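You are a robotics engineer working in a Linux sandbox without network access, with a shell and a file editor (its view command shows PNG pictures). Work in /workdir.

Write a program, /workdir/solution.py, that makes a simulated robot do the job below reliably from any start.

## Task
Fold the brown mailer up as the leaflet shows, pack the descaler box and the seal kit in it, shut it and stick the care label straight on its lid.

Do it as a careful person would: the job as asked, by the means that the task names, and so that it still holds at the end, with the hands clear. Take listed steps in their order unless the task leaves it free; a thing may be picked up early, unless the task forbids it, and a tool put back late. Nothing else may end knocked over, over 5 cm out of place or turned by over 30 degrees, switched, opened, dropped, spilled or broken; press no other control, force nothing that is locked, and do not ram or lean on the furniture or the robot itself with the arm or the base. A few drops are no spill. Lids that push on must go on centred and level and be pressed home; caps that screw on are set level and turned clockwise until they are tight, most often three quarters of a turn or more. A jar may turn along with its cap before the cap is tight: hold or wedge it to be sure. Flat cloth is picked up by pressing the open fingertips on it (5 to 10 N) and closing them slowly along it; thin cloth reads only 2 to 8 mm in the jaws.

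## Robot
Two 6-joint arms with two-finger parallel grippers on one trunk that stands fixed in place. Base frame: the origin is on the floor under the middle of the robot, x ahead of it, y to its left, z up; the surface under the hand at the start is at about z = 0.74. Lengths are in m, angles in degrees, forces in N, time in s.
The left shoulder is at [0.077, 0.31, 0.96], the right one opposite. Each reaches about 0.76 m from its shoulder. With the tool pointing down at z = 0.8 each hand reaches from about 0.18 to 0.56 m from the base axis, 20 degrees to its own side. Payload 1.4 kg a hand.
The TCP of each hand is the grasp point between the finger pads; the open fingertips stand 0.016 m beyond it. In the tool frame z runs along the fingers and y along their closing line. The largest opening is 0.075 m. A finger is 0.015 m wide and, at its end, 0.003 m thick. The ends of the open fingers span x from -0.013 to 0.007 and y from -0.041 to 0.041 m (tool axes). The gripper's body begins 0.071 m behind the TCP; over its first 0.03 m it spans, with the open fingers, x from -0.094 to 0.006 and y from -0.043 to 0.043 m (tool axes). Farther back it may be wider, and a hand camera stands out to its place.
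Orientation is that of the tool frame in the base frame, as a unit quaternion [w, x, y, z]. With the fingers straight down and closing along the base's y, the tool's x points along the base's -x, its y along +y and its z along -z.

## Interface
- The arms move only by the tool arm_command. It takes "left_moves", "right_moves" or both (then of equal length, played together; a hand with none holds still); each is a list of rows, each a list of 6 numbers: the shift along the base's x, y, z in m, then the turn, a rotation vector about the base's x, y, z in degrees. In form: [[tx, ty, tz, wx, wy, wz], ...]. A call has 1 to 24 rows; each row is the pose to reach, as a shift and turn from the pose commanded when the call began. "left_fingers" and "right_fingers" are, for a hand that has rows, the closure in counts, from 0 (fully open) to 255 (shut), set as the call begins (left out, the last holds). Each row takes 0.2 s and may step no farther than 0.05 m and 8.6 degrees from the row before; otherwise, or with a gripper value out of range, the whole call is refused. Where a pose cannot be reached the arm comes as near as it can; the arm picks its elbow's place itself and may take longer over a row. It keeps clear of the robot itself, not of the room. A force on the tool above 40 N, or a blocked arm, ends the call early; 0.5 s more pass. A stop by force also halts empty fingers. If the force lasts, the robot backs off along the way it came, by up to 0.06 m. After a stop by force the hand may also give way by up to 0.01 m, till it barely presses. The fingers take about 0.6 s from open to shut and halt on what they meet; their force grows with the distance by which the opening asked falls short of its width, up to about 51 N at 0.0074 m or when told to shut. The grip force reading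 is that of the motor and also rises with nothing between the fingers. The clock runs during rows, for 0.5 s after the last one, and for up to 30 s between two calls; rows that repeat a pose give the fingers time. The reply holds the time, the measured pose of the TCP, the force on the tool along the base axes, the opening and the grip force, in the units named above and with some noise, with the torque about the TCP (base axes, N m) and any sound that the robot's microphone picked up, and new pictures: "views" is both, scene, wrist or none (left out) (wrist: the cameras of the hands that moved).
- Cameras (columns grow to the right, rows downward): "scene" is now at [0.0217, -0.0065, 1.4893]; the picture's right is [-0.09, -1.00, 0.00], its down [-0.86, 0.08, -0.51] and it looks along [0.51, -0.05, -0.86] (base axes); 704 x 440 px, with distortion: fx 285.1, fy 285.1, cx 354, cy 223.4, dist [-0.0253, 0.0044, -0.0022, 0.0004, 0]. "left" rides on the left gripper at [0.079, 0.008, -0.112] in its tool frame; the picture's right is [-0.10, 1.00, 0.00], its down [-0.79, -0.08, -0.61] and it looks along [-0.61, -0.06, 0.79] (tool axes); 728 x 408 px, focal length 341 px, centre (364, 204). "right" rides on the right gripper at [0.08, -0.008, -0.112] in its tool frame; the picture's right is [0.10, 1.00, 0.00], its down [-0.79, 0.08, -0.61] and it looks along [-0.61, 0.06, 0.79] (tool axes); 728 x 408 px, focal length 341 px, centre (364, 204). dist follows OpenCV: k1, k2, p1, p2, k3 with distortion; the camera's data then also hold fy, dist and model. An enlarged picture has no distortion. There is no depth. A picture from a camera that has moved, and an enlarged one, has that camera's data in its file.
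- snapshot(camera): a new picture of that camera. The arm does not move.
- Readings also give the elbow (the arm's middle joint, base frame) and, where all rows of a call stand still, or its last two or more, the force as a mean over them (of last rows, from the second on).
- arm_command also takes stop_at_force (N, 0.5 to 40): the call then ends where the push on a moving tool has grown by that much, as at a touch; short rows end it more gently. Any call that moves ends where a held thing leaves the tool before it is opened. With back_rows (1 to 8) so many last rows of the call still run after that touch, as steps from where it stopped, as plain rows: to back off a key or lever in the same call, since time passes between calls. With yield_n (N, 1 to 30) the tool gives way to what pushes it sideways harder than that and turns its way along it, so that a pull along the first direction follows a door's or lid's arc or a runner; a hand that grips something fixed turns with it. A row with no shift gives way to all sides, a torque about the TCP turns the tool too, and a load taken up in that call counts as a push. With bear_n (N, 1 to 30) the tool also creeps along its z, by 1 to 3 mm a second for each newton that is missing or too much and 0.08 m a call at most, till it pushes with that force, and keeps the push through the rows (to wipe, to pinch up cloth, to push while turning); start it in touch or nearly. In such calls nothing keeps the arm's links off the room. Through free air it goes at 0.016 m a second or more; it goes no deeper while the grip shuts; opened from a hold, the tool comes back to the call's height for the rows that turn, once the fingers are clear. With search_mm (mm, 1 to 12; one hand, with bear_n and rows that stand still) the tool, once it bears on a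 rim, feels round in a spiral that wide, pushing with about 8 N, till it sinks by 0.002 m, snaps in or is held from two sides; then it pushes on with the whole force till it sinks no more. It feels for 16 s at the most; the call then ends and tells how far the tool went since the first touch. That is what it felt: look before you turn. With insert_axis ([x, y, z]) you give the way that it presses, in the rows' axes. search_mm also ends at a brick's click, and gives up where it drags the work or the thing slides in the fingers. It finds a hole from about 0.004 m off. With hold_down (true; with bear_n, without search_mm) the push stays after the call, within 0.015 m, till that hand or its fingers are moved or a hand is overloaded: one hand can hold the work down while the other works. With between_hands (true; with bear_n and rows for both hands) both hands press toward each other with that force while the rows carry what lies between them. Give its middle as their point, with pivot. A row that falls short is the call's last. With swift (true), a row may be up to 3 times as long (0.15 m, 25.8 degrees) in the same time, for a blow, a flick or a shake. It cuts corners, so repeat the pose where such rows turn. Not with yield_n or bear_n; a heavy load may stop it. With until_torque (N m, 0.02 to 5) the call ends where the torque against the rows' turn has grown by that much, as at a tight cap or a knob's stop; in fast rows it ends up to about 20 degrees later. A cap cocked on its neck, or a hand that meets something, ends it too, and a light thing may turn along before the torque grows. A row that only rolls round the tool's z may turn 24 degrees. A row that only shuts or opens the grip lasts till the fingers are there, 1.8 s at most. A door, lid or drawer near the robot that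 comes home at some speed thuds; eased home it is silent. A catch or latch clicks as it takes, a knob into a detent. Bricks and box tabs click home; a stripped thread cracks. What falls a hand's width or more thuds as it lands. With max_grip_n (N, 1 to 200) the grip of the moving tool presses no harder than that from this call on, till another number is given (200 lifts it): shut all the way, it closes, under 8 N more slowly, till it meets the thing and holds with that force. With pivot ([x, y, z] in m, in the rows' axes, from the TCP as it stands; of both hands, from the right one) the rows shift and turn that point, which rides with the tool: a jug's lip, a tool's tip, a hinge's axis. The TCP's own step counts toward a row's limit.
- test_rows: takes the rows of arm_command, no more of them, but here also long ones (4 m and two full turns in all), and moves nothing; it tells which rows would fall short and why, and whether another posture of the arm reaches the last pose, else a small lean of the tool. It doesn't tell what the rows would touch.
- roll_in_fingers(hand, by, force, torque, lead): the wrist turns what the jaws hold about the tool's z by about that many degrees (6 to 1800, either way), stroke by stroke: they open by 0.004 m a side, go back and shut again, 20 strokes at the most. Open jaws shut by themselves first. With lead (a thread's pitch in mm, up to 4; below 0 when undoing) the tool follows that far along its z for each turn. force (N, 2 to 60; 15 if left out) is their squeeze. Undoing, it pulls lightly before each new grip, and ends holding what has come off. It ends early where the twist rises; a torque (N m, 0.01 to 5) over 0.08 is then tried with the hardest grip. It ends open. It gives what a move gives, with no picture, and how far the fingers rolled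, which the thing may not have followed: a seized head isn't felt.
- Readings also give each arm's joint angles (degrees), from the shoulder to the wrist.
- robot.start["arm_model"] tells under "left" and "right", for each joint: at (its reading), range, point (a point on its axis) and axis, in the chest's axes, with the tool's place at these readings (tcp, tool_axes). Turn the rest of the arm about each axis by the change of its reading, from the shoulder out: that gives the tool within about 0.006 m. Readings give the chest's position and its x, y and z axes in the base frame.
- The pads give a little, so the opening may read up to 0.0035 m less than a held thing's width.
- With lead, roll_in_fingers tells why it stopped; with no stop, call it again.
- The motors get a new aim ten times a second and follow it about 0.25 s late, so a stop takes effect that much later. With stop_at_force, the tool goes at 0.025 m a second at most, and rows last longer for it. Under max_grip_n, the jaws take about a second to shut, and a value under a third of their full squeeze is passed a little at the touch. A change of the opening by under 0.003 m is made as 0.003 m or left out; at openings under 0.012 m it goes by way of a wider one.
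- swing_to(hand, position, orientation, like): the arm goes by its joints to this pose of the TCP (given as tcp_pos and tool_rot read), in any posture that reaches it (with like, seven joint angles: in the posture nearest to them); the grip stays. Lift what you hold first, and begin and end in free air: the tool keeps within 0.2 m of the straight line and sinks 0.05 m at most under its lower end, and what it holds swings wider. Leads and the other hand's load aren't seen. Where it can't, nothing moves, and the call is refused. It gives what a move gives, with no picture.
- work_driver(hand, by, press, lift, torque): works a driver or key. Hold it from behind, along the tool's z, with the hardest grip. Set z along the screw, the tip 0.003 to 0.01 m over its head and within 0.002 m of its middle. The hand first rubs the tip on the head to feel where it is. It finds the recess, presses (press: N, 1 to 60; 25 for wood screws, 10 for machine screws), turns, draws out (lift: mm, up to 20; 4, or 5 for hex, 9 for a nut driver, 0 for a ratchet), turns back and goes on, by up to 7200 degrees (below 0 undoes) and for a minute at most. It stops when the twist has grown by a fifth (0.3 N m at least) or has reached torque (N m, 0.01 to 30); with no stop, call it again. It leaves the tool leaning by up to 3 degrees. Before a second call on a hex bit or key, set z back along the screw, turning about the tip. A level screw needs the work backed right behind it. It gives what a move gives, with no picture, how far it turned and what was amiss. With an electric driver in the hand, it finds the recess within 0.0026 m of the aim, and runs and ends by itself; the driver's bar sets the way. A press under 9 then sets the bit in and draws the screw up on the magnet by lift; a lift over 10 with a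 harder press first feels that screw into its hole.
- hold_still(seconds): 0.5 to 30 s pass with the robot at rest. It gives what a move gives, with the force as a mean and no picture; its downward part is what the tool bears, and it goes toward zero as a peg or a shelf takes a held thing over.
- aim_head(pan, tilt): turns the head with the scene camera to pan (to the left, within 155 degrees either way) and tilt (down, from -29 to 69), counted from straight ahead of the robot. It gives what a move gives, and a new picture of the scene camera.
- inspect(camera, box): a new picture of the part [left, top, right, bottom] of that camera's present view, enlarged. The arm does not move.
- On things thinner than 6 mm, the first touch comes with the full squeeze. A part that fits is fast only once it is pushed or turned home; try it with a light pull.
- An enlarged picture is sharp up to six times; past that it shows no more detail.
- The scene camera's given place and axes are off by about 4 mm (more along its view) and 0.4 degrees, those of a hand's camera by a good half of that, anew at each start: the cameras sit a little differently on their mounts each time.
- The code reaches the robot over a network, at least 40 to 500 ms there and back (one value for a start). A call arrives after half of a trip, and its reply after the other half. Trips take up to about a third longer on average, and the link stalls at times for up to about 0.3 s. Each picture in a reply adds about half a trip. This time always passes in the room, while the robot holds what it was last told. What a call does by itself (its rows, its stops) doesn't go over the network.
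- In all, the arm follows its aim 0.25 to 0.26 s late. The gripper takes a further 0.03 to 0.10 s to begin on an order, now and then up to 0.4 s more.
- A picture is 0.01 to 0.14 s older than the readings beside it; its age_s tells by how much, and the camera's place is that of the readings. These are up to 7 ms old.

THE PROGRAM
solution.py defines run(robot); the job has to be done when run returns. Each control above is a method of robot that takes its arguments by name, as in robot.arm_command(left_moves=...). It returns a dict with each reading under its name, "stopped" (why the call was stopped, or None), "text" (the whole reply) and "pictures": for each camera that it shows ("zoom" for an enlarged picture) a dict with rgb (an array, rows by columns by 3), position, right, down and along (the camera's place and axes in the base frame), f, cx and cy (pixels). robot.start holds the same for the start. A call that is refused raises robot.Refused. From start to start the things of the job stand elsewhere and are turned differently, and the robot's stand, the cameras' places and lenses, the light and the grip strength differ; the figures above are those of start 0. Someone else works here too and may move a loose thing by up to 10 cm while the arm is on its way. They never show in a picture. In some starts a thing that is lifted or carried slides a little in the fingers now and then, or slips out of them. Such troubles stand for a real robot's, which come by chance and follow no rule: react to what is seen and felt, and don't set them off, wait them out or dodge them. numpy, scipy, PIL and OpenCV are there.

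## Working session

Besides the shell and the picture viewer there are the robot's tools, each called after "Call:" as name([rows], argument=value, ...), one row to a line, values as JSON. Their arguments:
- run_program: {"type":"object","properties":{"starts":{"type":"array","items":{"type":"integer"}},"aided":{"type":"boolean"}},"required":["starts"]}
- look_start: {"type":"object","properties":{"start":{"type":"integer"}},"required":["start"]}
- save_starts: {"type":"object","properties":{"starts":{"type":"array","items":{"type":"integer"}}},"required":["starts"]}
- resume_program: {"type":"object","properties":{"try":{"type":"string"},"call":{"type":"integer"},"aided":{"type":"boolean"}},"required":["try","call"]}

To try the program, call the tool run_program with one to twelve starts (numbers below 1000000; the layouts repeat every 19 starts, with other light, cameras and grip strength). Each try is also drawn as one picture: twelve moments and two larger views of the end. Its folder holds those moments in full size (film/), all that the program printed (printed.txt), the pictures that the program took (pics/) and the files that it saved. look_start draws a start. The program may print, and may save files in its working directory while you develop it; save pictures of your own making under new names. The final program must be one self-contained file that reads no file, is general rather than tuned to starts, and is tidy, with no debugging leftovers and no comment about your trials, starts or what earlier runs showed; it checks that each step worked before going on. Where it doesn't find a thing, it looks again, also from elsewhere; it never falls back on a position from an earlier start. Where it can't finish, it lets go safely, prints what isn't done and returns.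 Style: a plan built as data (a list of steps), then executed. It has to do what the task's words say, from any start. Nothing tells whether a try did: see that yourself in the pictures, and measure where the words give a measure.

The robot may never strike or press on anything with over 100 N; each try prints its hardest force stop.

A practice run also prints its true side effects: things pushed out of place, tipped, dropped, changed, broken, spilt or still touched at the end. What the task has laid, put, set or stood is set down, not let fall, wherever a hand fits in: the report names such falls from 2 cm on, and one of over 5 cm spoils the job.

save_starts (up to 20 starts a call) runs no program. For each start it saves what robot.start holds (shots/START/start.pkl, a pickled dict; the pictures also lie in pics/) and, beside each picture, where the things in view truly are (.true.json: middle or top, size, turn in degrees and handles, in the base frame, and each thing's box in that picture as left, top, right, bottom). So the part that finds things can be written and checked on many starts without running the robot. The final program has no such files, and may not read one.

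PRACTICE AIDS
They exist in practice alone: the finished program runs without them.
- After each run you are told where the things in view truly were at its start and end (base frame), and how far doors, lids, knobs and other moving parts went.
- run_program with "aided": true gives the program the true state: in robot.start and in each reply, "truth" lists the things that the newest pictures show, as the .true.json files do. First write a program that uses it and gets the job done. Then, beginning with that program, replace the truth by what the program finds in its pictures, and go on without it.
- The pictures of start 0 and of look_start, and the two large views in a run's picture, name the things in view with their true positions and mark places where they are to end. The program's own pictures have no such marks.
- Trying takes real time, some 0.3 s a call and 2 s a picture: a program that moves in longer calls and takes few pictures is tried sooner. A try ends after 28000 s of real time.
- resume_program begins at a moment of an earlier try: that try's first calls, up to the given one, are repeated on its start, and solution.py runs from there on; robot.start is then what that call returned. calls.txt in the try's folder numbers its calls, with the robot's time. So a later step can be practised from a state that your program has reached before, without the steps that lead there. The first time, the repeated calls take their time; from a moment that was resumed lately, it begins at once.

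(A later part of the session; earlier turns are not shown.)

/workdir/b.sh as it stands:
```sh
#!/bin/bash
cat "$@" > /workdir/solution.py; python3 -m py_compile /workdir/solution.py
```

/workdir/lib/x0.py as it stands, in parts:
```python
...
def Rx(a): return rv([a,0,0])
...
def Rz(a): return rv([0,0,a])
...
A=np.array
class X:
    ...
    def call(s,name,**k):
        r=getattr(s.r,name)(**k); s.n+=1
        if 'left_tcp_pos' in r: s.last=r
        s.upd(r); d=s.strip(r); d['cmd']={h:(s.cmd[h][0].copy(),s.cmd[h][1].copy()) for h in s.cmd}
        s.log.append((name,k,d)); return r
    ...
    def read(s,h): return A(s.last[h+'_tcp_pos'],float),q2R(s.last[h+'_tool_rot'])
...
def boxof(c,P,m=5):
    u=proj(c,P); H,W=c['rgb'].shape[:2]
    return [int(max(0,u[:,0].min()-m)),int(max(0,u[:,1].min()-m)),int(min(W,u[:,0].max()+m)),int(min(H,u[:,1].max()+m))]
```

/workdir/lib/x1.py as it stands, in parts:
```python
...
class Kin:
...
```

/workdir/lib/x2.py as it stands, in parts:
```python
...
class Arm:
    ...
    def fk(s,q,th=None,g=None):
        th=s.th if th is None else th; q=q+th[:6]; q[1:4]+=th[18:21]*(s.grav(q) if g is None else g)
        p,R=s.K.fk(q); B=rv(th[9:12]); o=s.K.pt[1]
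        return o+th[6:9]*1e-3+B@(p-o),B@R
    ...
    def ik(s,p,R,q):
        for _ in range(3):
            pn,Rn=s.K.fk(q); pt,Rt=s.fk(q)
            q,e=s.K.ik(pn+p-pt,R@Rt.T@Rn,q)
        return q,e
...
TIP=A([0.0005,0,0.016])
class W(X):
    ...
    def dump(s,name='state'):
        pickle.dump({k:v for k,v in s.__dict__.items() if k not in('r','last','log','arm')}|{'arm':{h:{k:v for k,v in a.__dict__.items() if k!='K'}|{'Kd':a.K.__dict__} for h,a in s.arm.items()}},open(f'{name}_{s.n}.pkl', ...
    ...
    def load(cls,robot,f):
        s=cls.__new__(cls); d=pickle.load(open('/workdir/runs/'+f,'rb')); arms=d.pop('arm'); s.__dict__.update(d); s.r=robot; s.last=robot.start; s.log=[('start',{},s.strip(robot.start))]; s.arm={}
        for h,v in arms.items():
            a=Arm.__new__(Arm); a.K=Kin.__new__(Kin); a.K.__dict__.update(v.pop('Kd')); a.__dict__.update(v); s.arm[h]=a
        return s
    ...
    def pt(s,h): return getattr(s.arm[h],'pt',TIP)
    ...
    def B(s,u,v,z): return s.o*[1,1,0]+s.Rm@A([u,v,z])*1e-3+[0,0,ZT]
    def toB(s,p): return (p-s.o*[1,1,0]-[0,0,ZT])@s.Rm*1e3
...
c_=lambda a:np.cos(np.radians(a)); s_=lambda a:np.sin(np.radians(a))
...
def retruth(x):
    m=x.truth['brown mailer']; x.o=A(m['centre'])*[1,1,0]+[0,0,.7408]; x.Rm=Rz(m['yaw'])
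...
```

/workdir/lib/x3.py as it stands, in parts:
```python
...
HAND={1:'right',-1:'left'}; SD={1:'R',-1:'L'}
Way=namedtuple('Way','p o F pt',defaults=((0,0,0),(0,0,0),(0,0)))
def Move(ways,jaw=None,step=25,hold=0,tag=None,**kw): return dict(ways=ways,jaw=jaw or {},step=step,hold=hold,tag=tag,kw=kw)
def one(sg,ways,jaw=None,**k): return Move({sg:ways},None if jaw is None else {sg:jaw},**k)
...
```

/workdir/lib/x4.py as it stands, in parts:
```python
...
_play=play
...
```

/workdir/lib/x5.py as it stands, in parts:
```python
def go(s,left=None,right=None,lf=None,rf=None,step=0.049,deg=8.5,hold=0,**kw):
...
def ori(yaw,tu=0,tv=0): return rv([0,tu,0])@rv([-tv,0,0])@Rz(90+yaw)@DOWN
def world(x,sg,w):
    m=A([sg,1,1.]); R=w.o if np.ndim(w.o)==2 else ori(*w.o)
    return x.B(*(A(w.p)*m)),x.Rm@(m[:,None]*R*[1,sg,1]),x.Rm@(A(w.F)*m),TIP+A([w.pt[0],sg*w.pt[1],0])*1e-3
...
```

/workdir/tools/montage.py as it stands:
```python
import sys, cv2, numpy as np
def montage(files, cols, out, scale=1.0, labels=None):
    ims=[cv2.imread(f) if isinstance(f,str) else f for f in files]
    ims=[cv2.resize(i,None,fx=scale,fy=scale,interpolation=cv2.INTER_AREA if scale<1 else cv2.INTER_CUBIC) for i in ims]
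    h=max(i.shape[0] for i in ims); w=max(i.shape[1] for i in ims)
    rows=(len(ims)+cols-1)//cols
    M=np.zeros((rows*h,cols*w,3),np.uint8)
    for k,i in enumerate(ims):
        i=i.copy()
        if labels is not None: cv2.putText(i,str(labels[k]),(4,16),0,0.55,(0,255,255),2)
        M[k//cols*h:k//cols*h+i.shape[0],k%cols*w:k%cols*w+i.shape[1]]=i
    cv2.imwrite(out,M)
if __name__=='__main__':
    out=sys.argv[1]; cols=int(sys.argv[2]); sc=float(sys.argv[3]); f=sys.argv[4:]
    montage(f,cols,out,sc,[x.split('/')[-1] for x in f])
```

View /workdir/scratch/m.png

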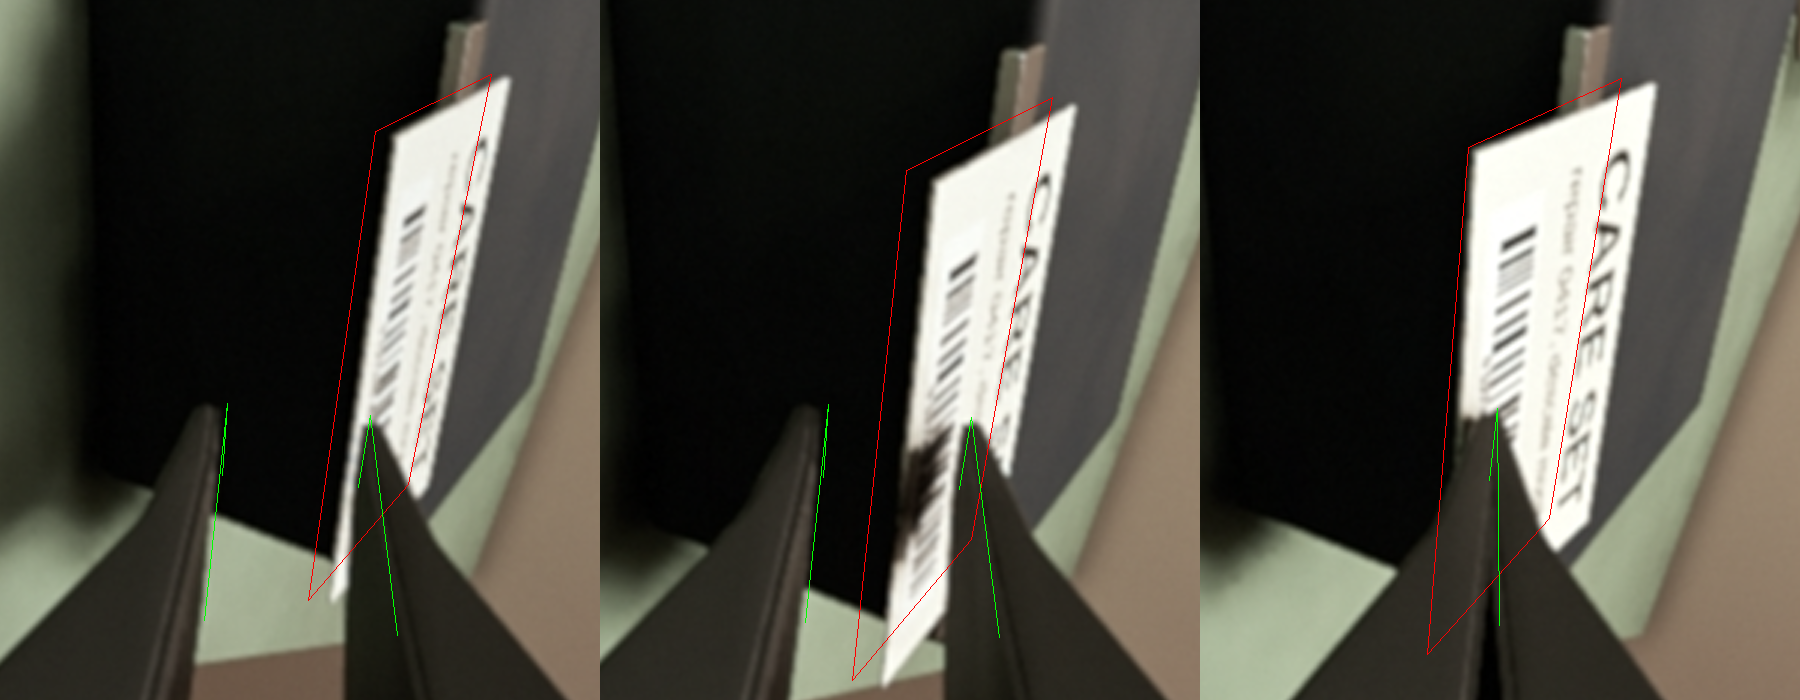

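```bash
cd /workdir && ls runs/061_start14/*.pkl; cat > exp/e38.py <<'E'
STATE='061_start14/pre_279.pkl'
def lab(x,tag):
    t=[t for t in x.last.get('truth') or [] if t['name']=='care label']
    print('   ',tag,[(x.toB(A(k['centre'])).round(0),k['yaw'],k['tilt'],k['size'],k['foot_top_z']) for k in t],x.last['right_grip_width'],x.last['right_wrist_force'])
def main(x):
    t=20; o=(-90,0,t-90)
    cam=x.call('snapshot',camera='scene')['pictures']['scene']
    def z(tag,c=(0,0,75),m=60):
        x.call('inspect',camera='scene',box=boxof(cam,[x.B(c[0]+a,c[1]+b,c[2]) for a in(-m,m) for b in(-m,m)])); x.last['truth']=x.log[-1][2]['truth']; lab(x,tag)
    _play(x,[one(1,[Way((0,-38,80),o),Way((0,-11,78),o)],step=6,views='wrist',tag='in')]); z('in')
    _play(x,[one(1,[Way((0,-11,78),o)],0,hold=4,views='wrist',tag='shut')]); z('shut')
    _play(x,[one(1,[Way((0,-12,87),o)],step=4,views='wrist',tag='up8')]); z('up8')
    _play(x,[one(1,[Way((0,-14,99),o)],step=4,views='wrist',tag='up20')]); z('up20')
    _play(x,[one(1,[Way((0,-30,125),o)],step=6,views='wrist',tag='up50')]); z('up50',(0,-10,110)); x.dump('held')
E
./b.sh lib/x[0-6].py exp/e38.py
```

```text
runs/061_start14/held_289.pkl
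runs/061_start14/log.pkl
runs/061_start14/pre_279.pkl
runs/061_start14/state_289.pkl
```

Call:
resume_program(try="061_start14", call=279, aided=true)

```text
start 14: the program ran to its end; ended at 694 s after 11 calls; force stops 0; side effects: cs label is still touched; picture: runs/062_start14/film.png
truly, at the start (base frame, m): brown mailer middle [0.319, -0.082, 0.741], turned -91.0 degrees; descaler box middle [0.352, 0.183, 0.757], turned -109.0 degrees; brown mailer inside top [0.323, -0.082, 0.742], turned -91.0 degrees; seal kit middle [0.433, 0.159, 0.757], turned -104.0 degrees; care label middle [0.389, -0.513, 0.815], turned -55.0 degrees; brown mailer right inner wall middle [0.316, -0.253, 0.741], turned to -0.0 degrees (shut 90.0, open 0.0); brown mailer right wall top middle [0.316, -0.223, 0.741], turned to -0.0 degrees (shut 90.0, open 0.0); brown mailer right outer wall middle [0.317, -0.192, 0.741], turned to -0.0 degrees (shut 90.0, open 0.0); brown mailer right front ear middle [0.244, -0.178, 0.741], turned to -0.0 degrees (shut 90.0, open 0.0); brown mailer right back ear middle [0.39, -0.181, 0.741], turned to 0.0 degrees (shut 90.0, open 0.0); trim ring middle [0.481, 0.39, 0.758], turned -90.0 degrees; trim ring middle [0.481, 0.32, 0.758], turned -90.0 degrees; brown mailer right lid wing middle [0.467, -0.178, 0.741], turned to 0.0 degrees (shut 90.0, open 0.0); brown mailer front wall middle [0.245, -0.08, 0.741], turned to 0.0 degrees (shut 90.0, open 0.0); brown mailer back wall middle [0.394, -0.083, 0.741], turned to -0.0 degrees (shut 90.0, open 0.0); panel dial middle [0.529, 0.39, 0.756], turned -90.0 degrees
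truly, at the end (base frame, m): care label middle [0.374, -0.523, 0.855], turned -54.0 degrees; brown mailer left wall top middle [0.386, -0.027, 0.799], turned to 88.5 degrees (shut 90.0, open 0.0); label feeder middle [0.438, -0.478, 0.777], turned -55.0 degrees; brown mailer left outer wall middle [0.386, -0.025, 0.77], turned to 89.5 degrees (shut 90.0, open 0.0); brown mailer left front ear middle [0.36, -0.027, 0.768], turned to 89.7 degrees (shut 90.0, open 0.0); brown mailer left inner wall middle [0.386, -0.03, 0.771], turned to 90.8 degrees (shut 90.0, open 0.0); care set board middle [0.401, 0.19, 0.744], turned -98.0 degrees; brown mailer lid middle [0.386, -0.106, 0.797], turned to 91.5 degrees (shut 90.0, open 0.0); brown mailer front wall middle [0.34, -0.106, 0.77], turned to 89.3 degrees (shut 90.0, open 0.0); brown mailer tuck flap middle [0.342, -0.106, 0.769], turned to 88.1 degrees (shut 90.0, open 0.0); brown mailer back wall middle [0.432, -0.106, 0.77], turned to 91.1 degrees (shut 90.0, open 0.0); brown mailer right wall top middle [0.386, -0.185, 0.799], turned to 90.1 degrees (shut 90.0, open 0.0); brown mailer right inner wall middle [0.386, -0.182, 0.771], turned to 89.1 degrees (shut 90.0, open 0.0); brown mailer right outer wall middle [0.386, -0.187, 0.77], turned to 89.6 degrees (shut 90.0, open 0.0); panel dial rack middle [0.521, 0.355, 0.749], turned -90.0 degrees; mailer leaflet middle [0.741, -0.046, 0.873], turned -98.0 degrees
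truly, parts that move: brown mailer right inner wall turns from 90 (shut) to 0 (open) degrees: -0 at the start, -0 to 89.1 on the way, 89.1 at the end; brown mailer right wall top turns from 90 (shut) to 0 (open) degrees: -0 at the start, -0 to 90.1 on the way, 90.1 at the end; brown mailer right outer wall turns from 90 (shut) to 0 (open) degrees: -0 at the start, -0 to 89.6 on the way, 89.6 at the end; brown mailer right front ear turns from 90 (shut) to 0 (open) degrees: -0 at the start, -0 to -0 on the way, -0 at the end; brown mailer right back ear turns from 90 (shut) to 0 (open) degrees: 0 at the start, 0 to 0 on the way, 0 at the end; brown mailer right lid wing turns from 90 (shut) to 0 (open) degrees: 0 at the start, 0 to 98 on the way, 98 at the end; brown mailer front wall turns from 90 (shut) to 0 (open) degrees: 0 at the start, 0 to 89.3 on the way, 89.3 at the end; brown mailer back wall turns from 90 (shut) to 0 (open) degrees: -0 at the start, -0 to 91.1 on the way, 91.1 at the end
#281 in r[  1 -11  77]e[ 1  0 -1] 
    in [(array([ 0.,  0., 75.]), -55.0, 0, [0.08, 0.046, 0.0], [0.815, 0.816])] 0.02 [-0.1, -1.8, -1.3]
#283 shut r[  1 -12  82]e[ 1 -1  4] 
    shut [(array([ 0.,  0., 78.]), -55.0, 4, [0.08, 0.046, 0.0], [0.814, 0.821])] 0.0001 [-1.4, -0.5, -0.2]
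#285 up8 r[  0 -12  87]e[0 0 0] 
    up8 [(array([-1., -0., 80.]), -55.0, 11, [0.08, 0.046, 0.0], [0.815, 0.826])] 0.0001 [-0.3, -0.4, -1.5]
#287 up20 r[  1 -15 100]e[ 1 -1  1] 
    up20 [(array([-1., -2., 90.]), -54.0, 22, [0.08, 0.046, 0.0], [0.821, 0.84])] 0.0001 [0.1, -0.7, -1.7]
#289 up50 r[  1 -30 125]e[1 0 0] 
    up50 [(array([ -0., -18., 115.]), -54.0, 22, [0.08, 0.046, 0.0], [0.845, 0.864])] 0.0001 [1.3, 0.9, -0.5]
end call 290 real 12
```

```bash
cd /workdir && python3 tools/montage.py scratch/m.png 4 0.6 $(ls runs/062_start14/pics/*.png | grep -v scene | tail -10)
```

```text
(no output)
```

View /workdir/scratch/m.png

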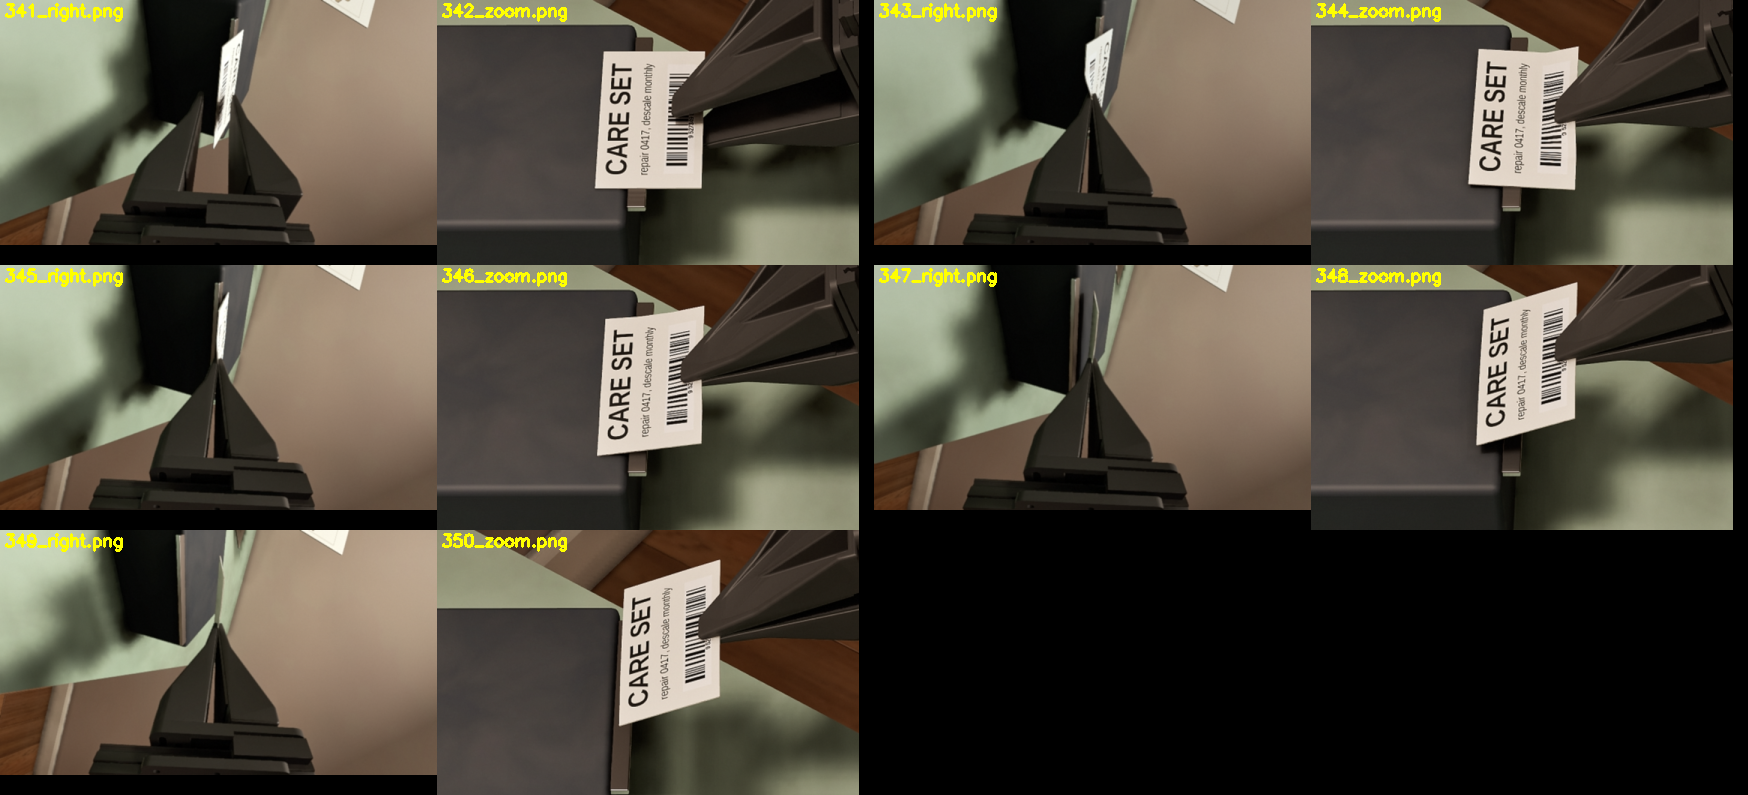

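```bash
cd /workdir && cat > exp/e39.py <<'E'
STATE='062_start14/held_290.pkl'
def lab(x,tag):
    t=[t for t in x.last.get('truth') or [] if t['name']=='care label']
    print('   ',tag,[(x.toB(A(k['centre'])).round(0),k['yaw'],k['tilt'],k['foot_top_z']) for k in t],x.last['right_grip_width'])
def main(x):
    t=20; o=(-90,0,t-90); x.o=A([.386,-.106,.7408]); x.Rm=Rz(-90)
    cam=x.call('aim_head',pan=-15,tilt=62)['pictures']['scene']
    def z(tag,c=(0,-10,60),m=80):
        x.call('inspect',camera='scene',box=boxof(cam,[x.B(c[0]+a,c[1]+b,c[2]) for a in(-m,m) for b in(-m*.7,m*.7)])); x.last['truth']=x.log[-1][2]['truth']; lab(x,tag)
    _play(x,[one(1,[Way((250,10,140),o),Way((10,-10,110),o)],views='wrist',tag='over')]); z('over'); print(x.last['right_joint angles']); x.dump('over')
    _play(x,[one(1,[Way((10,-10,72),o)],step=5,views='wrist',tag='touch')]); z('touch')
    _play(x,[one(1,[Way((10,-11,62),o)],step=3,hold=3,views='wrist',tag='low')]); z('low'); x.dump('low')
    _play(x,[one(1,[Way((10,-9,68),o)],12,hold=2,views='wrist',tag='open')]); z('open')
    _play(x,[one(1,[Way((10,-35,68),o)],step=3,views='wrist',tag='back')]); z('back')
    _play(x,[one(1,[Way((10,-45,100),o)],step=6,views='wrist',tag='up')]); z('up')
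E
./b.sh lib/x[0-6].py exp/e39.py
```

```text
(no output)
```

Call:
resume_program(try="062_start14", call=290, aided=true)

```text
start 14: the program crashed; ended at 696 s after 1 calls; force stops 0; side effects: cs label is still touched; picture: runs/063_start14/film.png
truly, at the start (base frame, m): brown mailer middle [0.319, -0.082, 0.741], turned -91.0 degrees; descaler box middle [0.352, 0.183, 0.757], turned -109.0 degrees; brown mailer inside top [0.323, -0.082, 0.742], turned -91.0 degrees; seal kit middle [0.433, 0.159, 0.757], turned -104.0 degrees; care label middle [0.389, -0.513, 0.815], turned -55.0 degrees; brown mailer right inner wall middle [0.316, -0.253, 0.741], turned to -0.0 degrees (shut 90.0, open 0.0); brown mailer right wall top middle [0.316, -0.223, 0.741], turned to -0.0 degrees (shut 90.0, open 0.0); brown mailer right outer wall middle [0.317, -0.192, 0.741], turned to -0.0 degrees (shut 90.0, open 0.0); brown mailer right front ear middle [0.244, -0.178, 0.741], turned to -0.0 degrees (shut 90.0, open 0.0); brown mailer right back ear middle [0.39, -0.181, 0.741], turned to 0.0 degrees (shut 90.0, open 0.0); trim ring middle [0.481, 0.39, 0.758], turned -90.0 degrees; trim ring middle [0.481, 0.32, 0.758], turned -90.0 degrees; brown mailer right lid wing middle [0.467, -0.178, 0.741], turned to 0.0 degrees (shut 90.0, open 0.0); brown mailer front wall middle [0.245, -0.08, 0.741], turned to 0.0 degrees (shut 90.0, open 0.0); brown mailer back wall middle [0.394, -0.083, 0.741], turned to -0.0 degrees (shut 90.0, open 0.0); panel dial middle [0.529, 0.39, 0.756], turned -90.0 degrees
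truly, at the end (base frame, m): brown mailer middle [0.386, -0.106, 0.741], turned -90.0 degrees; care label middle [0.374, -0.523, 0.855], turned -54.0 degrees; brown mailer left wall top middle [0.386, -0.027, 0.799], turned to 88.5 degrees (shut 90.0, open 0.0); label feeder middle [0.438, -0.478, 0.777], turned -55.0 degrees; brown mailer left outer wall middle [0.386, -0.025, 0.77], turned to 89.5 degrees (shut 90.0, open 0.0); brown mailer left lid wing middle [0.387, -0.036, 0.776], turned to 98.0 degrees (shut 90.0, open 0.0); care set board middle [0.401, 0.19, 0.744], turned -98.0 degrees; brown mailer lid middle [0.386, -0.106, 0.797], turned to 91.5 degrees (shut 90.0, open 0.0); brown mailer front wall middle [0.34, -0.106, 0.77], turned to 89.3 degrees (shut 90.0, open 0.0); brown mailer tuck flap middle [0.342, -0.106, 0.769], turned to 88.1 degrees (shut 90.0, open 0.0); brown mailer back wall middle [0.432, -0.106, 0.77], turned to 91.1 degrees (shut 90.0, open 0.0); trim ring middle [0.481, 0.32, 0.758], turned -90.0 degrees; brown mailer right wall top middle [0.386, -0.185, 0.799], turned to 90.1 degrees (shut 90.0, open 0.0); brown mailer right inner wall middle [0.386, -0.182, 0.771], turned to 89.1 degrees (shut 90.0, open 0.0); brown mailer right outer wall middle [0.386, -0.187, 0.77], turned to 89.6 degrees (shut 90.0, open 0.0); panel dial middle [0.529, 0.32, 0.756], turned -90.0 degrees
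truly, parts that move: brown mailer right inner wall turns from 90 (shut) to 0 (open) degrees: -0 at the start, -0 to 89.1 on the way, 89.1 at the end; brown mailer right wall top turns from 90 (shut) to 0 (open) degrees: -0 at the start, -0 to 90.1 on the way, 90.1 at the end; brown mailer right outer wall turns from 90 (shut) to 0 (open) degrees: -0 at the start, -0 to 89.6 on the way, 89.6 at the end; brown mailer right front ear turns from 90 (shut) to 0 (open) degrees: -0 at the start, -0 to -0 on the way, -0 at the end; brown mailer right back ear turns from 90 (shut) to 0 (open) degrees: 0 at the start, 0 to 0 on the way, 0 at the end; brown mailer right lid wing turns from 90 (shut) to 0 (open) degrees: 0 at the start, 0 to 0 on the way, 0 at the end; brown mailer front wall turns from 90 (shut) to 0 (open) degrees: 0 at the start, 0 to 89.3 on the way, 89.3 at the end; brown mailer back wall turns from 90 (shut) to 0 (open) degrees: -0 at the start, -0 to 91.1 on the way, 91.1 at the end
end call 291 real 2
Traceback (most recent call last):
  File "solution.py", line 312, in run
    try: main(x)
         ~~~~^^^
  File "solution.py", line 624, in main
    _play(x,[one(1,[Way((250,10,140),o),Way((10,-10,110),o)],views='wrist',tag='over')]); z('over'); print(x.last['right_joint angles']); x.dump('over')
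    ~~~~~^^^^^^^^^^^^^^^^^^^^^^^^^^^^^^^^^^^^^^^^^^^^^^^^^^^^^^^^^^^^^^^^^^^^^^^^^^^^^^^
  File "solution.py", line 343, in play
    if e>2e-3: raise RuntimeError(f'IK {m["tag"]} {sg} {x.toB(p).round()} {q.round()}')
               ^^^^^^^^^^^^^^^^^^^^^^^^^^^^^^^^^^^^^^^^^^^^^^^^^^^^^^^^^^^^^^^^^^^^^^^^
RuntimeError: IK over 1 [202.  -9. 139.] [-20.  16. 175. -83.  70.  85.]
```

```bash
cd /workdir && python3 tools/montage.py scratch/m.png 4 0.6 $(ls runs/063_start14/pics/*.png | grep -v scene | tail -12)
```

```text
(no output)
```

View /workdir/scratch/m.png

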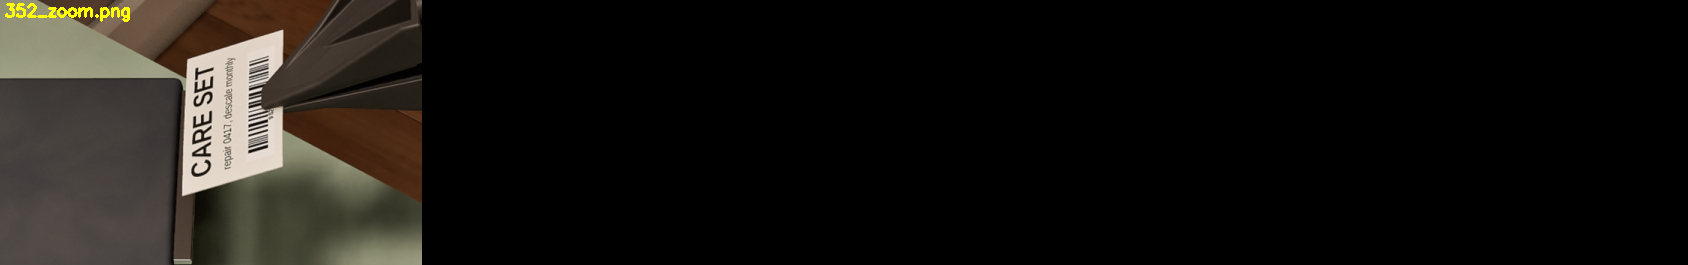

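```bash
cd /workdir && cat > scratch/lab_ik.py <<'E'
import sys,glob,json,pickle
src=''.join(open(f'/workdir/lib/x{i}.py').read() for i in range(7)); exec(src)
st=pickle.load(open('/workdir/shots/0/start.pkl','rb')); K=Kin(st['arm_model']['right'],A(st['chest position']))
if __name__=='__main__':
  print(K.q0,K.pt.round(4),K.ax.round(3),K.tcp,K.R0.round(3))
  p,R,P,Wx=K.fk(A([0,0,90,0,90,0.]),True); print(p,R.round(2),P.round(4),Wx.round(2))
E
python3 scratch/lab_ik.py
```

```text
[29.8  13.78 94.38 71.49 89.68 29.9 ] [[ 0.0599 -0.2999  0.9192]
 [ 0.0772 -0.2899  0.9601]
 [ 0.1318 -0.2587  1.2165]
 [ 0.3501 -0.1337  1.1971]
 [ 0.3847 -0.1139  1.1234]
 [ 0.3505 -0.1332  1.0878]] [[ 0.     0.     1.   ]
 [-0.497  0.868  0.   ]
 [-0.497  0.868  0.   ]
 [-0.497  0.868  0.   ]
 [-0.868 -0.497 -0.006]
 [ 0.002  0.008 -1.   ]] [ 0.3069 -0.1321  0.9567] [[-1.     0.002  0.002]
 [ 0.002  1.     0.008]
 [-0.002  0.008 -1.   ]]
[ 0.5653 -0.2999  1.2401] [[-0.  0.  1.]
 [-0.  1. -0.]
 [-1. -0. -0.]] [[ 0.0599 -0.2999  0.9192]
 [ 0.0799 -0.2998  0.9601]
 [ 0.0799 -0.2999  1.2241]
 [ 0.325  -0.2999  1.2841]
 [ 0.3989 -0.2999  1.3235]
 [ 0.4343 -0.2999  1.284 ]] [[ 0.  0.  1.]
 [-0.  1.  0.]
 [-0.  1.  0.]
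 [-0.  1.  0.]
 [-0. -0. -1.]
 [ 1. -0. -0.]]
```

```bash
cd /workdir && cat > scratch/lab_ik.py <<'E'
import sys,glob,json,pickle
src=''.join(open(f'/workdir/lib/x{i}.py').read() for i in range(7)); exec(src)
st=pickle.load(open('/workdir/shots/0/start.pkl','rb')); K=Kin(st['arm_model']['right'],A(st['chest position']))
t0,R0,P0,W0=K.fk(A([0,0,90,0,90,0.]),True); W5=A([P0[4][0],P0[5][1],P0[5][2]])
def aik(p,R):
    M=R@R0.T; w=p-M@(t0-W5)-P0[0]; q1=np.degrees(np.arctan2(w[1],w[0])); M=Rz(-q1)@M
    ph=np.arcsin(-M[1,0]); th=np.arctan2(-M[2,0],M[0,0]); q6=np.arctan2(-M[1,2],M[1,1]); d=W5[0]-P0[3][0]
    r=np.hypot(w[0],w[1])-(P0[1][0]-P0[0][0])-d*np.cos(th); z=w[2]+P0[0][2]-P0[1][2]+d*np.sin(th)
    L1=P0[2][2]-P0[1][2]; e=P0[3]-P0[2]; L2=np.hypot(e[0],e[2]); D=np.hypot(r,z); c=(D*D-L1*L1-L2*L2)/(2*L1*L2)
    if abs(c)>1: return None
    b=np.arccos(c); q2=np.arctan2(r,z)-np.arctan2(L2*np.sin(b),L1+L2*c); q3=b-np.arctan2(e[0],e[2])
    return A([q1,*np.degrees([q2,q3,th-q2-q3,ph,q6])])+[0,0,90,0,90,0]
def margin(p,R):
    p=p-R@TIP; q=aik(p,R)
    if q is None: return -99
    xs=min((p+R@A([a,b,c]))[0] for a in(-.094,.006) for b in(-.043,.043) for c in(-.071,-.1))
    return min((q-K.lim[:,0]).min(),(K.lim[:,1]-q).min())
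def lab(az,t,roll): return Rx(-t)@Rz(az)@np.c_[[roll,0,0],[0,0,-roll],[0,1,0]]
if __name__=='__main__':
  print(aik(K.tcp,K.R0),K.q0)
  L=[[t for t in json.load(open(glob.glob(f'/workdir/shots/{s}/pics/*scene.true.json')[0]))['things'] if t['name']=='care label'][0] for s in range(19)]
  ch=lambda m:'X' if m<0 else str(min(9,int(m/3)))
  for roll in(1,-1):
   for t in(15,25,35):
    for az in(-45,-30,-15,0,15,30,45):
        R=lab(az,t,roll); g=A([0,-11,3])*1e-3; out=''
        for l in L:
            M=Rz(l['yaw']); out+=ch(min(margin(A(l['centre'])+M@(g+d),M@R) for d in([0,0,0],[0,-.025,0],[0,-.01,.03])))
        print(roll,t,f'{az:3d}',out,' | ',' '.join(''.join(ch(min(margin(A([x0,y,.8])+Rz(-90)@(g+d),Rz(-90)@R) for d in([0,0,0],[0,-.025,0],[0,-.01,.03]))) for y in(-.1,-.05,0,.05,.1)) for x0 in(.37,.39,.43)))
E
python3 scratch/lab_ik.py
```

```text
[29.8071 13.7652 94.3987 71.4871 89.6846 29.9068] [29.8  13.78 94.38 71.49 89.68 29.9 ]
1 15 -45 X3X42X3XX4XXXXXXX4X  |  XXXXX XXXXX XXXXX
1 15 -30 X3X0438XX7XXXXXXX3X  |  34XXX 330XX 333XX
1 15 -15 XXXX764XX1XXXXXXXXX  |  44444 54444 65444
1 15   0 XXXX45XXXXXXXXXX0XX  |  47665 48766 48887
1 15  15 XXX0XXXX1XXXX1X11X0  |  X0489 X0489 X0489
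1 15  30 XXX4XXXXXXXXXXXXXXX  |  XXX15 XXX15 XXX25
1 15  45 XXXXXXXXX0XXXXXXX0X  |  XXXXX XXXX0 XXXX1
1 25 -45 X529515X26XX00X326X  |  0XXXX 1XXXX 2XXXX
1 25 -30 X8X7669XX9XXXXX129X  |  663XX 664XX 666XX
1 25 -15 X4X5989X09XX21X145X  |  77777 87777 88777
1 25   0 XXX6997X36XX23X422X  |  89998 99999 99999
1 25  15 XXX5664X04XXXXX1X0X  |  48999 48999 48999
1 25  30 XXX2104XX5XXXXXXX3X  |  X0479 X0479 X2589
1 25  45 X2XXXX5XX6XXXXXXX3X  |  XXX14 XXX14 XX035
1 35 -45 X739427X875066X967X  |  2XXXX 2XXXX 3XXXX
1 35 -30 X9X9999X592X56X759X  |  994XX 995XX 996XX
1 35 -15 X5X8999X490X34X647X  |  99997 99998 99999
1 35   0 X2X7999X390X01X315X  |  99999 99999 99999
1 35  15 X1X4878XX8XXXXXXX4X  |  58999 69999 79999
1 35  30 X2X0648XX8XXXXXXX5X  |  25899 35999 57999
1 35  45 X1XX638XX5XXXXXXX1X  |  X0369 X1469 24689
-1 15 -45 XXXXXXXXX2XXXXXXX3X  |  XXXXX XXXXX XXXXX
-1 15 -30 XXXXXX3XX0XXXX7XXX4  |  XXXXX XXXXX XXXXX
-1 15 -15 XXXX2XXXXXXXXX4X1X4  |  XXXXX XXXXX XXXXX
-1 15   0 XXX1XXX51XXX64416X5  |  XXXXX X0XXX X010X
-1 15  15 4X35XXX48X6467X87XX  |  XXX11 XXX12 XXX23
-1 15  30 4X37XX04423433X431X  |  XXXXX XXXX0 XXXX1
-1 15  45 3543XX4X3633X0X2X5X  |  XXXXX XXXXX XXXXX
-1 25 -45 XXX5XXXXXXXXXX3X10X  |  XXXXX XXXXX XXXXX
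-1 25 -30 X1X4XX2XX5XX2190346  |  XXXXX XXXXX XXXXX
-1 25 -15 XXX5XX6445XX7674817  |  XXXXX XXXXX XXXXX
-1 25   0 0XX83148844X9979918  |  XXXXX 0XXXX 20XXX
-1 25  15 61491X57969689X9942  |  XX0XX X00XX X2210
-1 25  30 66690X77696766X669X  |  XXX11 XXX21 XX132
-1 25  45 66652X9X585603X5X6X  |  XXXX0 XXXX1 XXX13
-1 35 -45 XXX9XXXX4X0X55757X1  |  XXXXX XXXXX XXXXX
-1 35 -30 X3X9XX10440X6695856  |  XXXXX XXXXX XXXXX
-1 35 -15 X1X9XX55672X9897949  |  XXXXX XXXXX XXXXX
-1 35   0 1109207998519999949  |  XXXXX XXXXX 0XXXX
-1 35  15 7359439999969919974  |  1XXXX 20XXX 310XX
-1 35  30 97996499999999X999X  |  X11XX 0210X 44210
-1 35  45 7787749X797714X708X  |  XXX10 00110 43321
```

```bash
cd /workdir && sed -i 's/for t in(15,25,35):/for t in(40,45,55):/; s/for az in(-45,-30,-15,0,15,30,45):/for az in(-60,-45,-30,-15,0,15,30,45,60):/' scratch/lab_ik.py && python3 scratch/lab_ik.py
```

```text
[29.8071 13.7652 94.3987 71.4871 89.6846 29.9068] [29.8  13.78 94.38 71.49 89.68 29.9 ]
1 40 -60 5656XX1X856568X865X  |  XXXXX XXXXX XXXXX
1 40 -45 0839428X985067X968X  |  2XXXX 2XXXX 3XXXX
1 40 -30 X9X9999X692X56X759X  |  994XX 994XX 995XX
1 40 -15 X6X8999X591X34X638X  |  99996 99996 99996
1 40   0 X3X7999X392X01X306X  |  99999 99999 99999
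1 40  15 X2X4989XX9XXXXXXX5X  |  69999 69999 89999
1 40  30 X3X0759XX8XXXXXXX6X  |  25999 36999 68999
1 40  45 X0XX648XX5XXXXXXX1X  |  13689 24799 57899
1 40  60 XXXX754XXXXXXXXXXXX  |  XX025 00135 43457
1 45 -60 6667XX1X867668X866X  |  XXXXX XXXXX XXXXX
1 45 -45 19493290996167X969X  |  2XXXX 2XXXX 3XXXX
1 45 -30 X909999X793X45X749X  |  983XX 994XX 994XX
1 45 -15 X7X8999X592X23X539X  |  99995 99994 9999X
1 45   0 X5X6999X292XX0X307X  |  99999 99999 99999
1 45  15 X4X4999XX9XXXXXXX6X  |  69999 79999 99999
1 45  30 X4X0869XX8XXXXXXX6X  |  36999 47999 79999
1 45  45 X0XX758XX5XXXXXXX1X  |  14699 35799 57999
1 45  60 XXXX854XXXXXXXXXXXX  |  11246 33457 66679
1 55 -60 7877XXX3847768X867X  |  XXXXX XXXXX XXXXX
1 55 -45 39691191998357X959X  |  2XXXX 2XXXX 1XXXX
1 55 -30 X9299991796X45X749X  |  972XX 972XX 971XX
1 55 -15 X918999X595X23X529X  |  9998X 9998X 9998X
1 55   0 0816999X292XX0X209X  |  99999 99999 99999
1 55  15 X7X4999XX9XXXXXXX9X  |  99999 99999 99999
1 55  30 X6X0999XX8XXXXXXX6X  |  58999 69999 99999
1 55  45 X1XX978XX5XXXXXXX1X  |  35899 56999 89999
1 55  60 XXXX973XXXXXXXXXXXX  |  34689 56899 89999
-1 40 -60 XXX6XXXX6X3X66088XX  |  XXXXX XXXXX XXXXX
-1 40 -45 XXX9XXXX5X1X66768X1  |  XXXXX XXXXX XXXXX
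-1 40 -30 X3X9XX11541X7696956  |  XXXXX XXXXX XXXXX
-1 40 -15 X2X9XX55773X9998959  |  XXXXX XXXXX XXXXX
-1 40   0 22191X7999619999969  |  XXXXX XXXXX 0XXXX
-1 40  15 7569439999979929985  |  1XXXX 20XXX 31XXX
-1 40  30 98996599999999X999X  |  120XX 320XX 5310X
-1 40  45 88987690799803X8X9X  |  1110X 3320X 64210
-1 40  60 152X876XX5X1XXXXX5X  |  2XX0X 41110 74310
-1 45 -60 XXX6XXXX7X4X77299XX  |  XXXXX XXXXX XXXXX
-1 45 -45 XXX9XXXX6X2X77779X1  |  XXXXX XXXXX XXXXX
-1 45 -30 X3X9XX12632X8898946  |  XXXXX XXXXX XXXXX
-1 45 -15 X4X9XX46874X9999979  |  XXXXX XXXXX XXXXX
-1 45   0 24291X7999829999979  |  XXXXX XXXXX XXXXX
-1 45  15 8679429999979939996  |  1XXXX 1XXXX 30XXX
-1 45  30 99996599999999X999X  |  21XXX 320XX 531XX
-1 45  45 89997690798803X7X9X  |  431XX 5310X 6420X
-1 45  60 162X876XX6X1XXXXX6X  |  521XX 7310X 7420X
-1 55 -60 XXX5XXX09X6X99499XX  |  XXXXX XXXXX XXXXX
-1 55 -45 XX19XXX19X4X99899X1  |  XXXXX XXXXX XXXXX
-1 55 -30 X309XX04935X9999947  |  XXXXX XXXXX XXXXX
-1 55 -15 1729XX4896709999989  |  XXXXX XXXXX XXXXX
-1 55   0 47591X7999949999999  |  XXXXX XXXXX XXXXX
-1 55  15 9999329999989939997  |  0XXXX 1XXXX 20XXX
-1 55  30 99995498999999X9891  |  30XXX 41XXX 420XX
-1 55  45 899976905978X1X4X9X  |  52XXX 620XX 631XX
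-1 55  60 272X877XX7X2XXXXX7X  |  62XXX 730XX 731XX
```

```bash
cd /workdir
cat > lib/x7.py <<'E'
def carry(du,dv,turn,N=4):
    W={}; o=ori(0,28,0)
    for sg in(1,-1):
        at=lambda k,u,z,F=0:Way(A([sg*du,dv,0])*k+Rz(sg*turn*k)@[u,0,z],Rz(sg*turn*k)@o,Rz(sg*turn*k)@[-F,0,0])
        W[sg]=[[at(0,115,90),at(0,95,28)],[at(0,83,28),at(0,83,28,N)],[at(k,83,28,N) for k in np.linspace(0,1,9)],[at(1,86,28),at(1,100,30),at(1,120,95)]]
    return [Move({sg:W[sg][i] for sg in W},{1:0,-1:0},step=(25,5,15,15)[i],tag='carry%d'%i) for i in range(4)]
def travel(x,sg,w):
    a=x.arm[HAND[sg]]; p,R,F,pt=world(x,sg,w); q0=a.q.copy(); K=a.K
    for seed in(q0,K.q0,A([30,35,140,-40,80,80.]),A([-30,45,110,20,40,20.])):
        q1,e=a.ik(p-R@pt,R,seed)
        if e<1e-3: break
    n=int(np.abs(q1-q0).max()/4)+2; Q=[q0+(q1-q0)*k/n for k in range(1,n+1)]; print('travel',q0.round(),q1.round(),e,'minz',min(K.fk(q)[0][2] for q in Q))
    x.go(**{HAND[sg]:[K.fk(q) for q in Q]}); a.q=q1; a.goal=(p-R@pt,R)
E
cat > exp/e39.py <<'E'
STATE='060_start14/free_275.pkl'
def lab(x,tag):
    t=[t for t in x.last.get('truth') or [] if t['name']=='care label']
    print('   ',tag,[(x.toB(A(k['centre'])).round(0),k['yaw'],k['tilt'],k['foot_top_z']) for k in t],x.last['right_grip_width'])
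def main(x):
    _play(x,carry(0,20,32)); _play(x,[Move({1:[Way((200,-20,150),(0,20,0))],-1:[Way((220,20,130),(0,20,0))]})])
    x.call('snapshot',camera='scene'); retruth(x); bo,bR=x.o,x.Rm; print(bo,x.truth['brown mailer']['yaw'])
    x.o=A([0.389,-0.513,.7408]); x.Rm=Rz(-55); t=28; o=(-90,0,t-90)
    travel(x,1,Way((0,-45,130),o))
    _play(x,[one(1,[Way((0,-38,82),o)],22),one(1,[Way((0,-10,78),o)],step=6),one(1,[Way((0,-10,80),o)],0,hold=4),one(1,[Way((0,-12,90),o),Way((0,-14,100),o),Way((0,-25,140),o)],step=5,views='wrist')]); lab(x,'held')
    x.o,x.Rm=bo,bR
    cam=x.call('aim_head',pan=-15,tilt=62)['pictures']['scene']
    def z(tag,c=(0,-10,60),m=80):
        x.call('inspect',camera='scene',box=boxof(cam,[x.B(c[0]+a,c[1]+b,c[2]) for a in(-m,m) for b in(-m*.7,m*.7)])); x.last['truth']=x.log[-1][2]['truth']; lab(x,tag)
    travel(x,1,Way((10,-10,130),o)); z('over'); x.dump('over')
    _play(x,[one(1,[Way((10,-8,76),o)],step=5,views='wrist',tag='touch')]); z('touch')
    _play(x,[one(1,[Way((10,-11,62),o)],step=3,hold=3,views='wrist',tag='low')]); z('low'); x.dump('low')
    _play(x,[one(1,[Way((10,-9,68),o)],12,hold=2,views='wrist',tag='open')]); z('open')
    _play(x,[one(1,[Way((10,-35,68),o)],step=3,views='wrist',tag='back')]); z('back')
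    _play(x,[one(1,[Way((10,-45,100),o)],step=6,views='wrist',tag='up')]); z('up')
E
./b.sh lib/x[0-7].py exp/e39.py
```

```text
(no output)
```

Call:
resume_program(try="060_start14", call=275, aided=true)

```text
start 14: the program crashed; ended at 716 s after 21 calls; force stops 0; side effects: cs label is still touched; picture: runs/064_start14/film.png
truly, at the start (base frame, m): brown mailer middle [0.319, -0.082, 0.741], turned -91.0 degrees; descaler box middle [0.352, 0.183, 0.757], turned -109.0 degrees; brown mailer inside top [0.323, -0.082, 0.742], turned -91.0 degrees; seal kit middle [0.433, 0.159, 0.757], turned -104.0 degrees; care label middle [0.389, -0.513, 0.815], turned -55.0 degrees; brown mailer right inner wall middle [0.316, -0.253, 0.741], turned to -0.0 degrees (shut 90.0, open 0.0); brown mailer right wall top middle [0.316, -0.223, 0.741], turned to -0.0 degrees (shut 90.0, open 0.0); brown mailer right outer wall middle [0.317, -0.192, 0.741], turned to -0.0 degrees (shut 90.0, open 0.0); brown mailer right front ear middle [0.244, -0.178, 0.741], turned to -0.0 degrees (shut 90.0, open 0.0); brown mailer right back ear middle [0.39, -0.181, 0.741], turned to 0.0 degrees (shut 90.0, open 0.0); trim ring middle [0.481, 0.39, 0.758], turned -90.0 degrees; trim ring middle [0.481, 0.32, 0.758], turned -90.0 degrees; brown mailer right lid wing middle [0.467, -0.178, 0.741], turned to 0.0 degrees (shut 90.0, open 0.0); brown mailer front wall middle [0.245, -0.08, 0.741], turned to 0.0 degrees (shut 90.0, open 0.0); brown mailer back wall middle [0.394, -0.083, 0.741], turned to -0.0 degrees (shut 90.0, open 0.0); panel dial middle [0.529, 0.39, 0.756], turned -90.0 degrees
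truly, at the end (base frame, m): brown mailer middle [0.392, -0.072, 0.741], turned -65.0 degrees; care label middle [0.386, -0.117, 0.803], turned -91.0 degrees; brown mailer tuck flap middle [0.352, -0.091, 0.771], turned to 89.3 degrees (shut 90.0, open 0.0); brown mailer front wall middle [0.35, -0.092, 0.77], turned to 89.3 degrees (shut 90.0, open 0.0); brown mailer lid middle [0.393, -0.072, 0.798], turned to 90.3 degrees (shut 90.0, open 0.0); brown mailer right wall top middle [0.426, -0.143, 0.799], turned to 89.9 degrees (shut 90.0, open 0.0); brown mailer right front ear middle [0.402, -0.154, 0.768], turned to 89.9 degrees (shut 90.0, open 0.0); brown mailer right lid wing middle [0.422, -0.135, 0.777], turned to 97.9 degrees (shut 90.0, open 0.0); brown mailer right inner wall middle [0.425, -0.141, 0.771], turned to 89.4 degrees (shut 90.0, open 0.0); brown mailer right outer wall middle [0.427, -0.145, 0.77], turned to 89.6 degrees (shut 90.0, open 0.0); brown mailer back wall middle [0.434, -0.053, 0.77], turned to 91.0 degrees (shut 90.0, open 0.0); brown mailer left lid wing middle [0.363, -0.009, 0.777], turned to 97.8 degrees (shut 90.0, open 0.0); brown mailer left wall top middle [0.359, -0.001, 0.799], turned to 88.4 degrees (shut 90.0, open 0.0); brown mailer left front ear middle [0.335, -0.012, 0.768], turned to 89.9 degrees (shut 90.0, open 0.0); brown mailer left inner wall middle [0.36, -0.003, 0.771], turned to 90.9 degrees (shut 90.0, open 0.0); brown mailer left outer wall middle [0.358, 0.001, 0.77], turned to 89.6 degrees (shut 90.0, open 0.0)
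truly, parts that move: brown mailer right inner wall turns from 90 (shut) to 0 (open) degrees: -0 at the start, -0 to 89.4 on the way, 89.4 at the end; brown mailer right wall top turns from 90 (shut) to 0 (open) degrees: -0 at the start, -0 to 90.1 on the way, 89.9 at the end; brown mailer right outer wall turns from 90 (shut) to 0 (open) degrees: -0 at the start, -0 to 90.4 on the way, 89.6 at the end; brown mailer right front ear turns from 90 (shut) to 0 (open) degrees: -0 at the start, -0 to 90 on the way, 89.9 at the end; brown mailer right back ear turns from 90 (shut) to 0 (open) degrees: 0 at the start, 0 to 0 on the way, 0 at the end; brown mailer right lid wing turns from 90 (shut) to 0 (open) degrees: 0 at the start, 0 to 98 on the way, 97.9 at the end; brown mailer front wall turns from 90 (shut) to 0 (open) degrees: 0 at the start, 0 to 89.4 on the way, 89.3 at the end; brown mailer back wall turns from 90 (shut) to 0 (open) degrees: -0 at the start, -0 to 91.1 on the way, 91 at the end
#276 carry0 r[96 -1 29]e[ 1 -1  1] l[-95  -2  27]e[ 0 -2 -1] 
#277 carry1 r[81 -2 30]e[-2 -2  2] l[-81  -1  29]e[ 2 -1  1] 
#278 carry2 r[68 62 29]e[-3 -2  1] l[-72 -24  29]e[-1  0  1] 
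#279 carry3 r[102  83  97]e[1 0 2] l[-103  -46   94]e[-1 -2 -1] 
[ 0.386  -0.106   0.7408] -90.0
travel [-12.  21.  99.  63.  69. -10.] [-65.  46.  85.  64.  29. -17.] 8.20313642103869e-06 minz 0.8795600585990635
    held [(array([  1., -14., 130.]), -55.0, 24, [0.86, 0.881])] 0.0001
travel [-62.  43.  88.  60.  28. -11.] [ 43.   2. 164. -42. 126. 116.] 3.024591466479963e-06 minz 0.8033425663279815
    over [(array([ 13.,   1., 120.]), -90.0, 31, [0.848, 0.872])] 0.0001
#291 touch r[10 -8 76]e[0 0 0] 
    touch [(array([11.,  3., 68.]), -90.0, 22, [0.798, 0.818])] 0.0001
#293 low r[ 10 -10  64]e[0 1 2]  @[-33   6   1] 26 t0
    low [(array([12.,  1., 61.]), -90.0, 1, [0.797, 0.806])] 0.0001
#295 open r[10 -7 70]e[0 2 2]  @[-34   6   1] 25 t0
    open [(array([11., -0., 63.]), -91.0, 1, [0.798, 0.808])] 0.012
end call 296 real 34
Traceback (most recent call last):
  File "solution.py", line 312, in run
    try: main(x)
         ~~~~^^^
  File "solution.py", line 646, in main
    _play(x,[one(1,[Way((10,-35,68),o)],step=3,views='wrist',tag='back')]); z('back')
    ~~~~~^^^^^^^^^^^^^^^^^^^^^^^^^^^^^^^^^^^^^^^^^^^^^^^^^^^^^^^^^^^^^^^^^
  File "solution.py", line 343, in play
    if e>2e-3: raise RuntimeError(f'IK {m["tag"]} {sg} {x.toB(p).round()} {q.round()}')
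               ^^^^^^^^^^^^^^^^^^^^^^^^^^^^^^^^^^^^^^^^^^^^^^^^^^^^^^^^^^^^^^^^^^^^^^^^
RuntimeError: IK back 1 [ 10. -38.  76.] [ 46.  30. 167. -71. 128. 118.]
```

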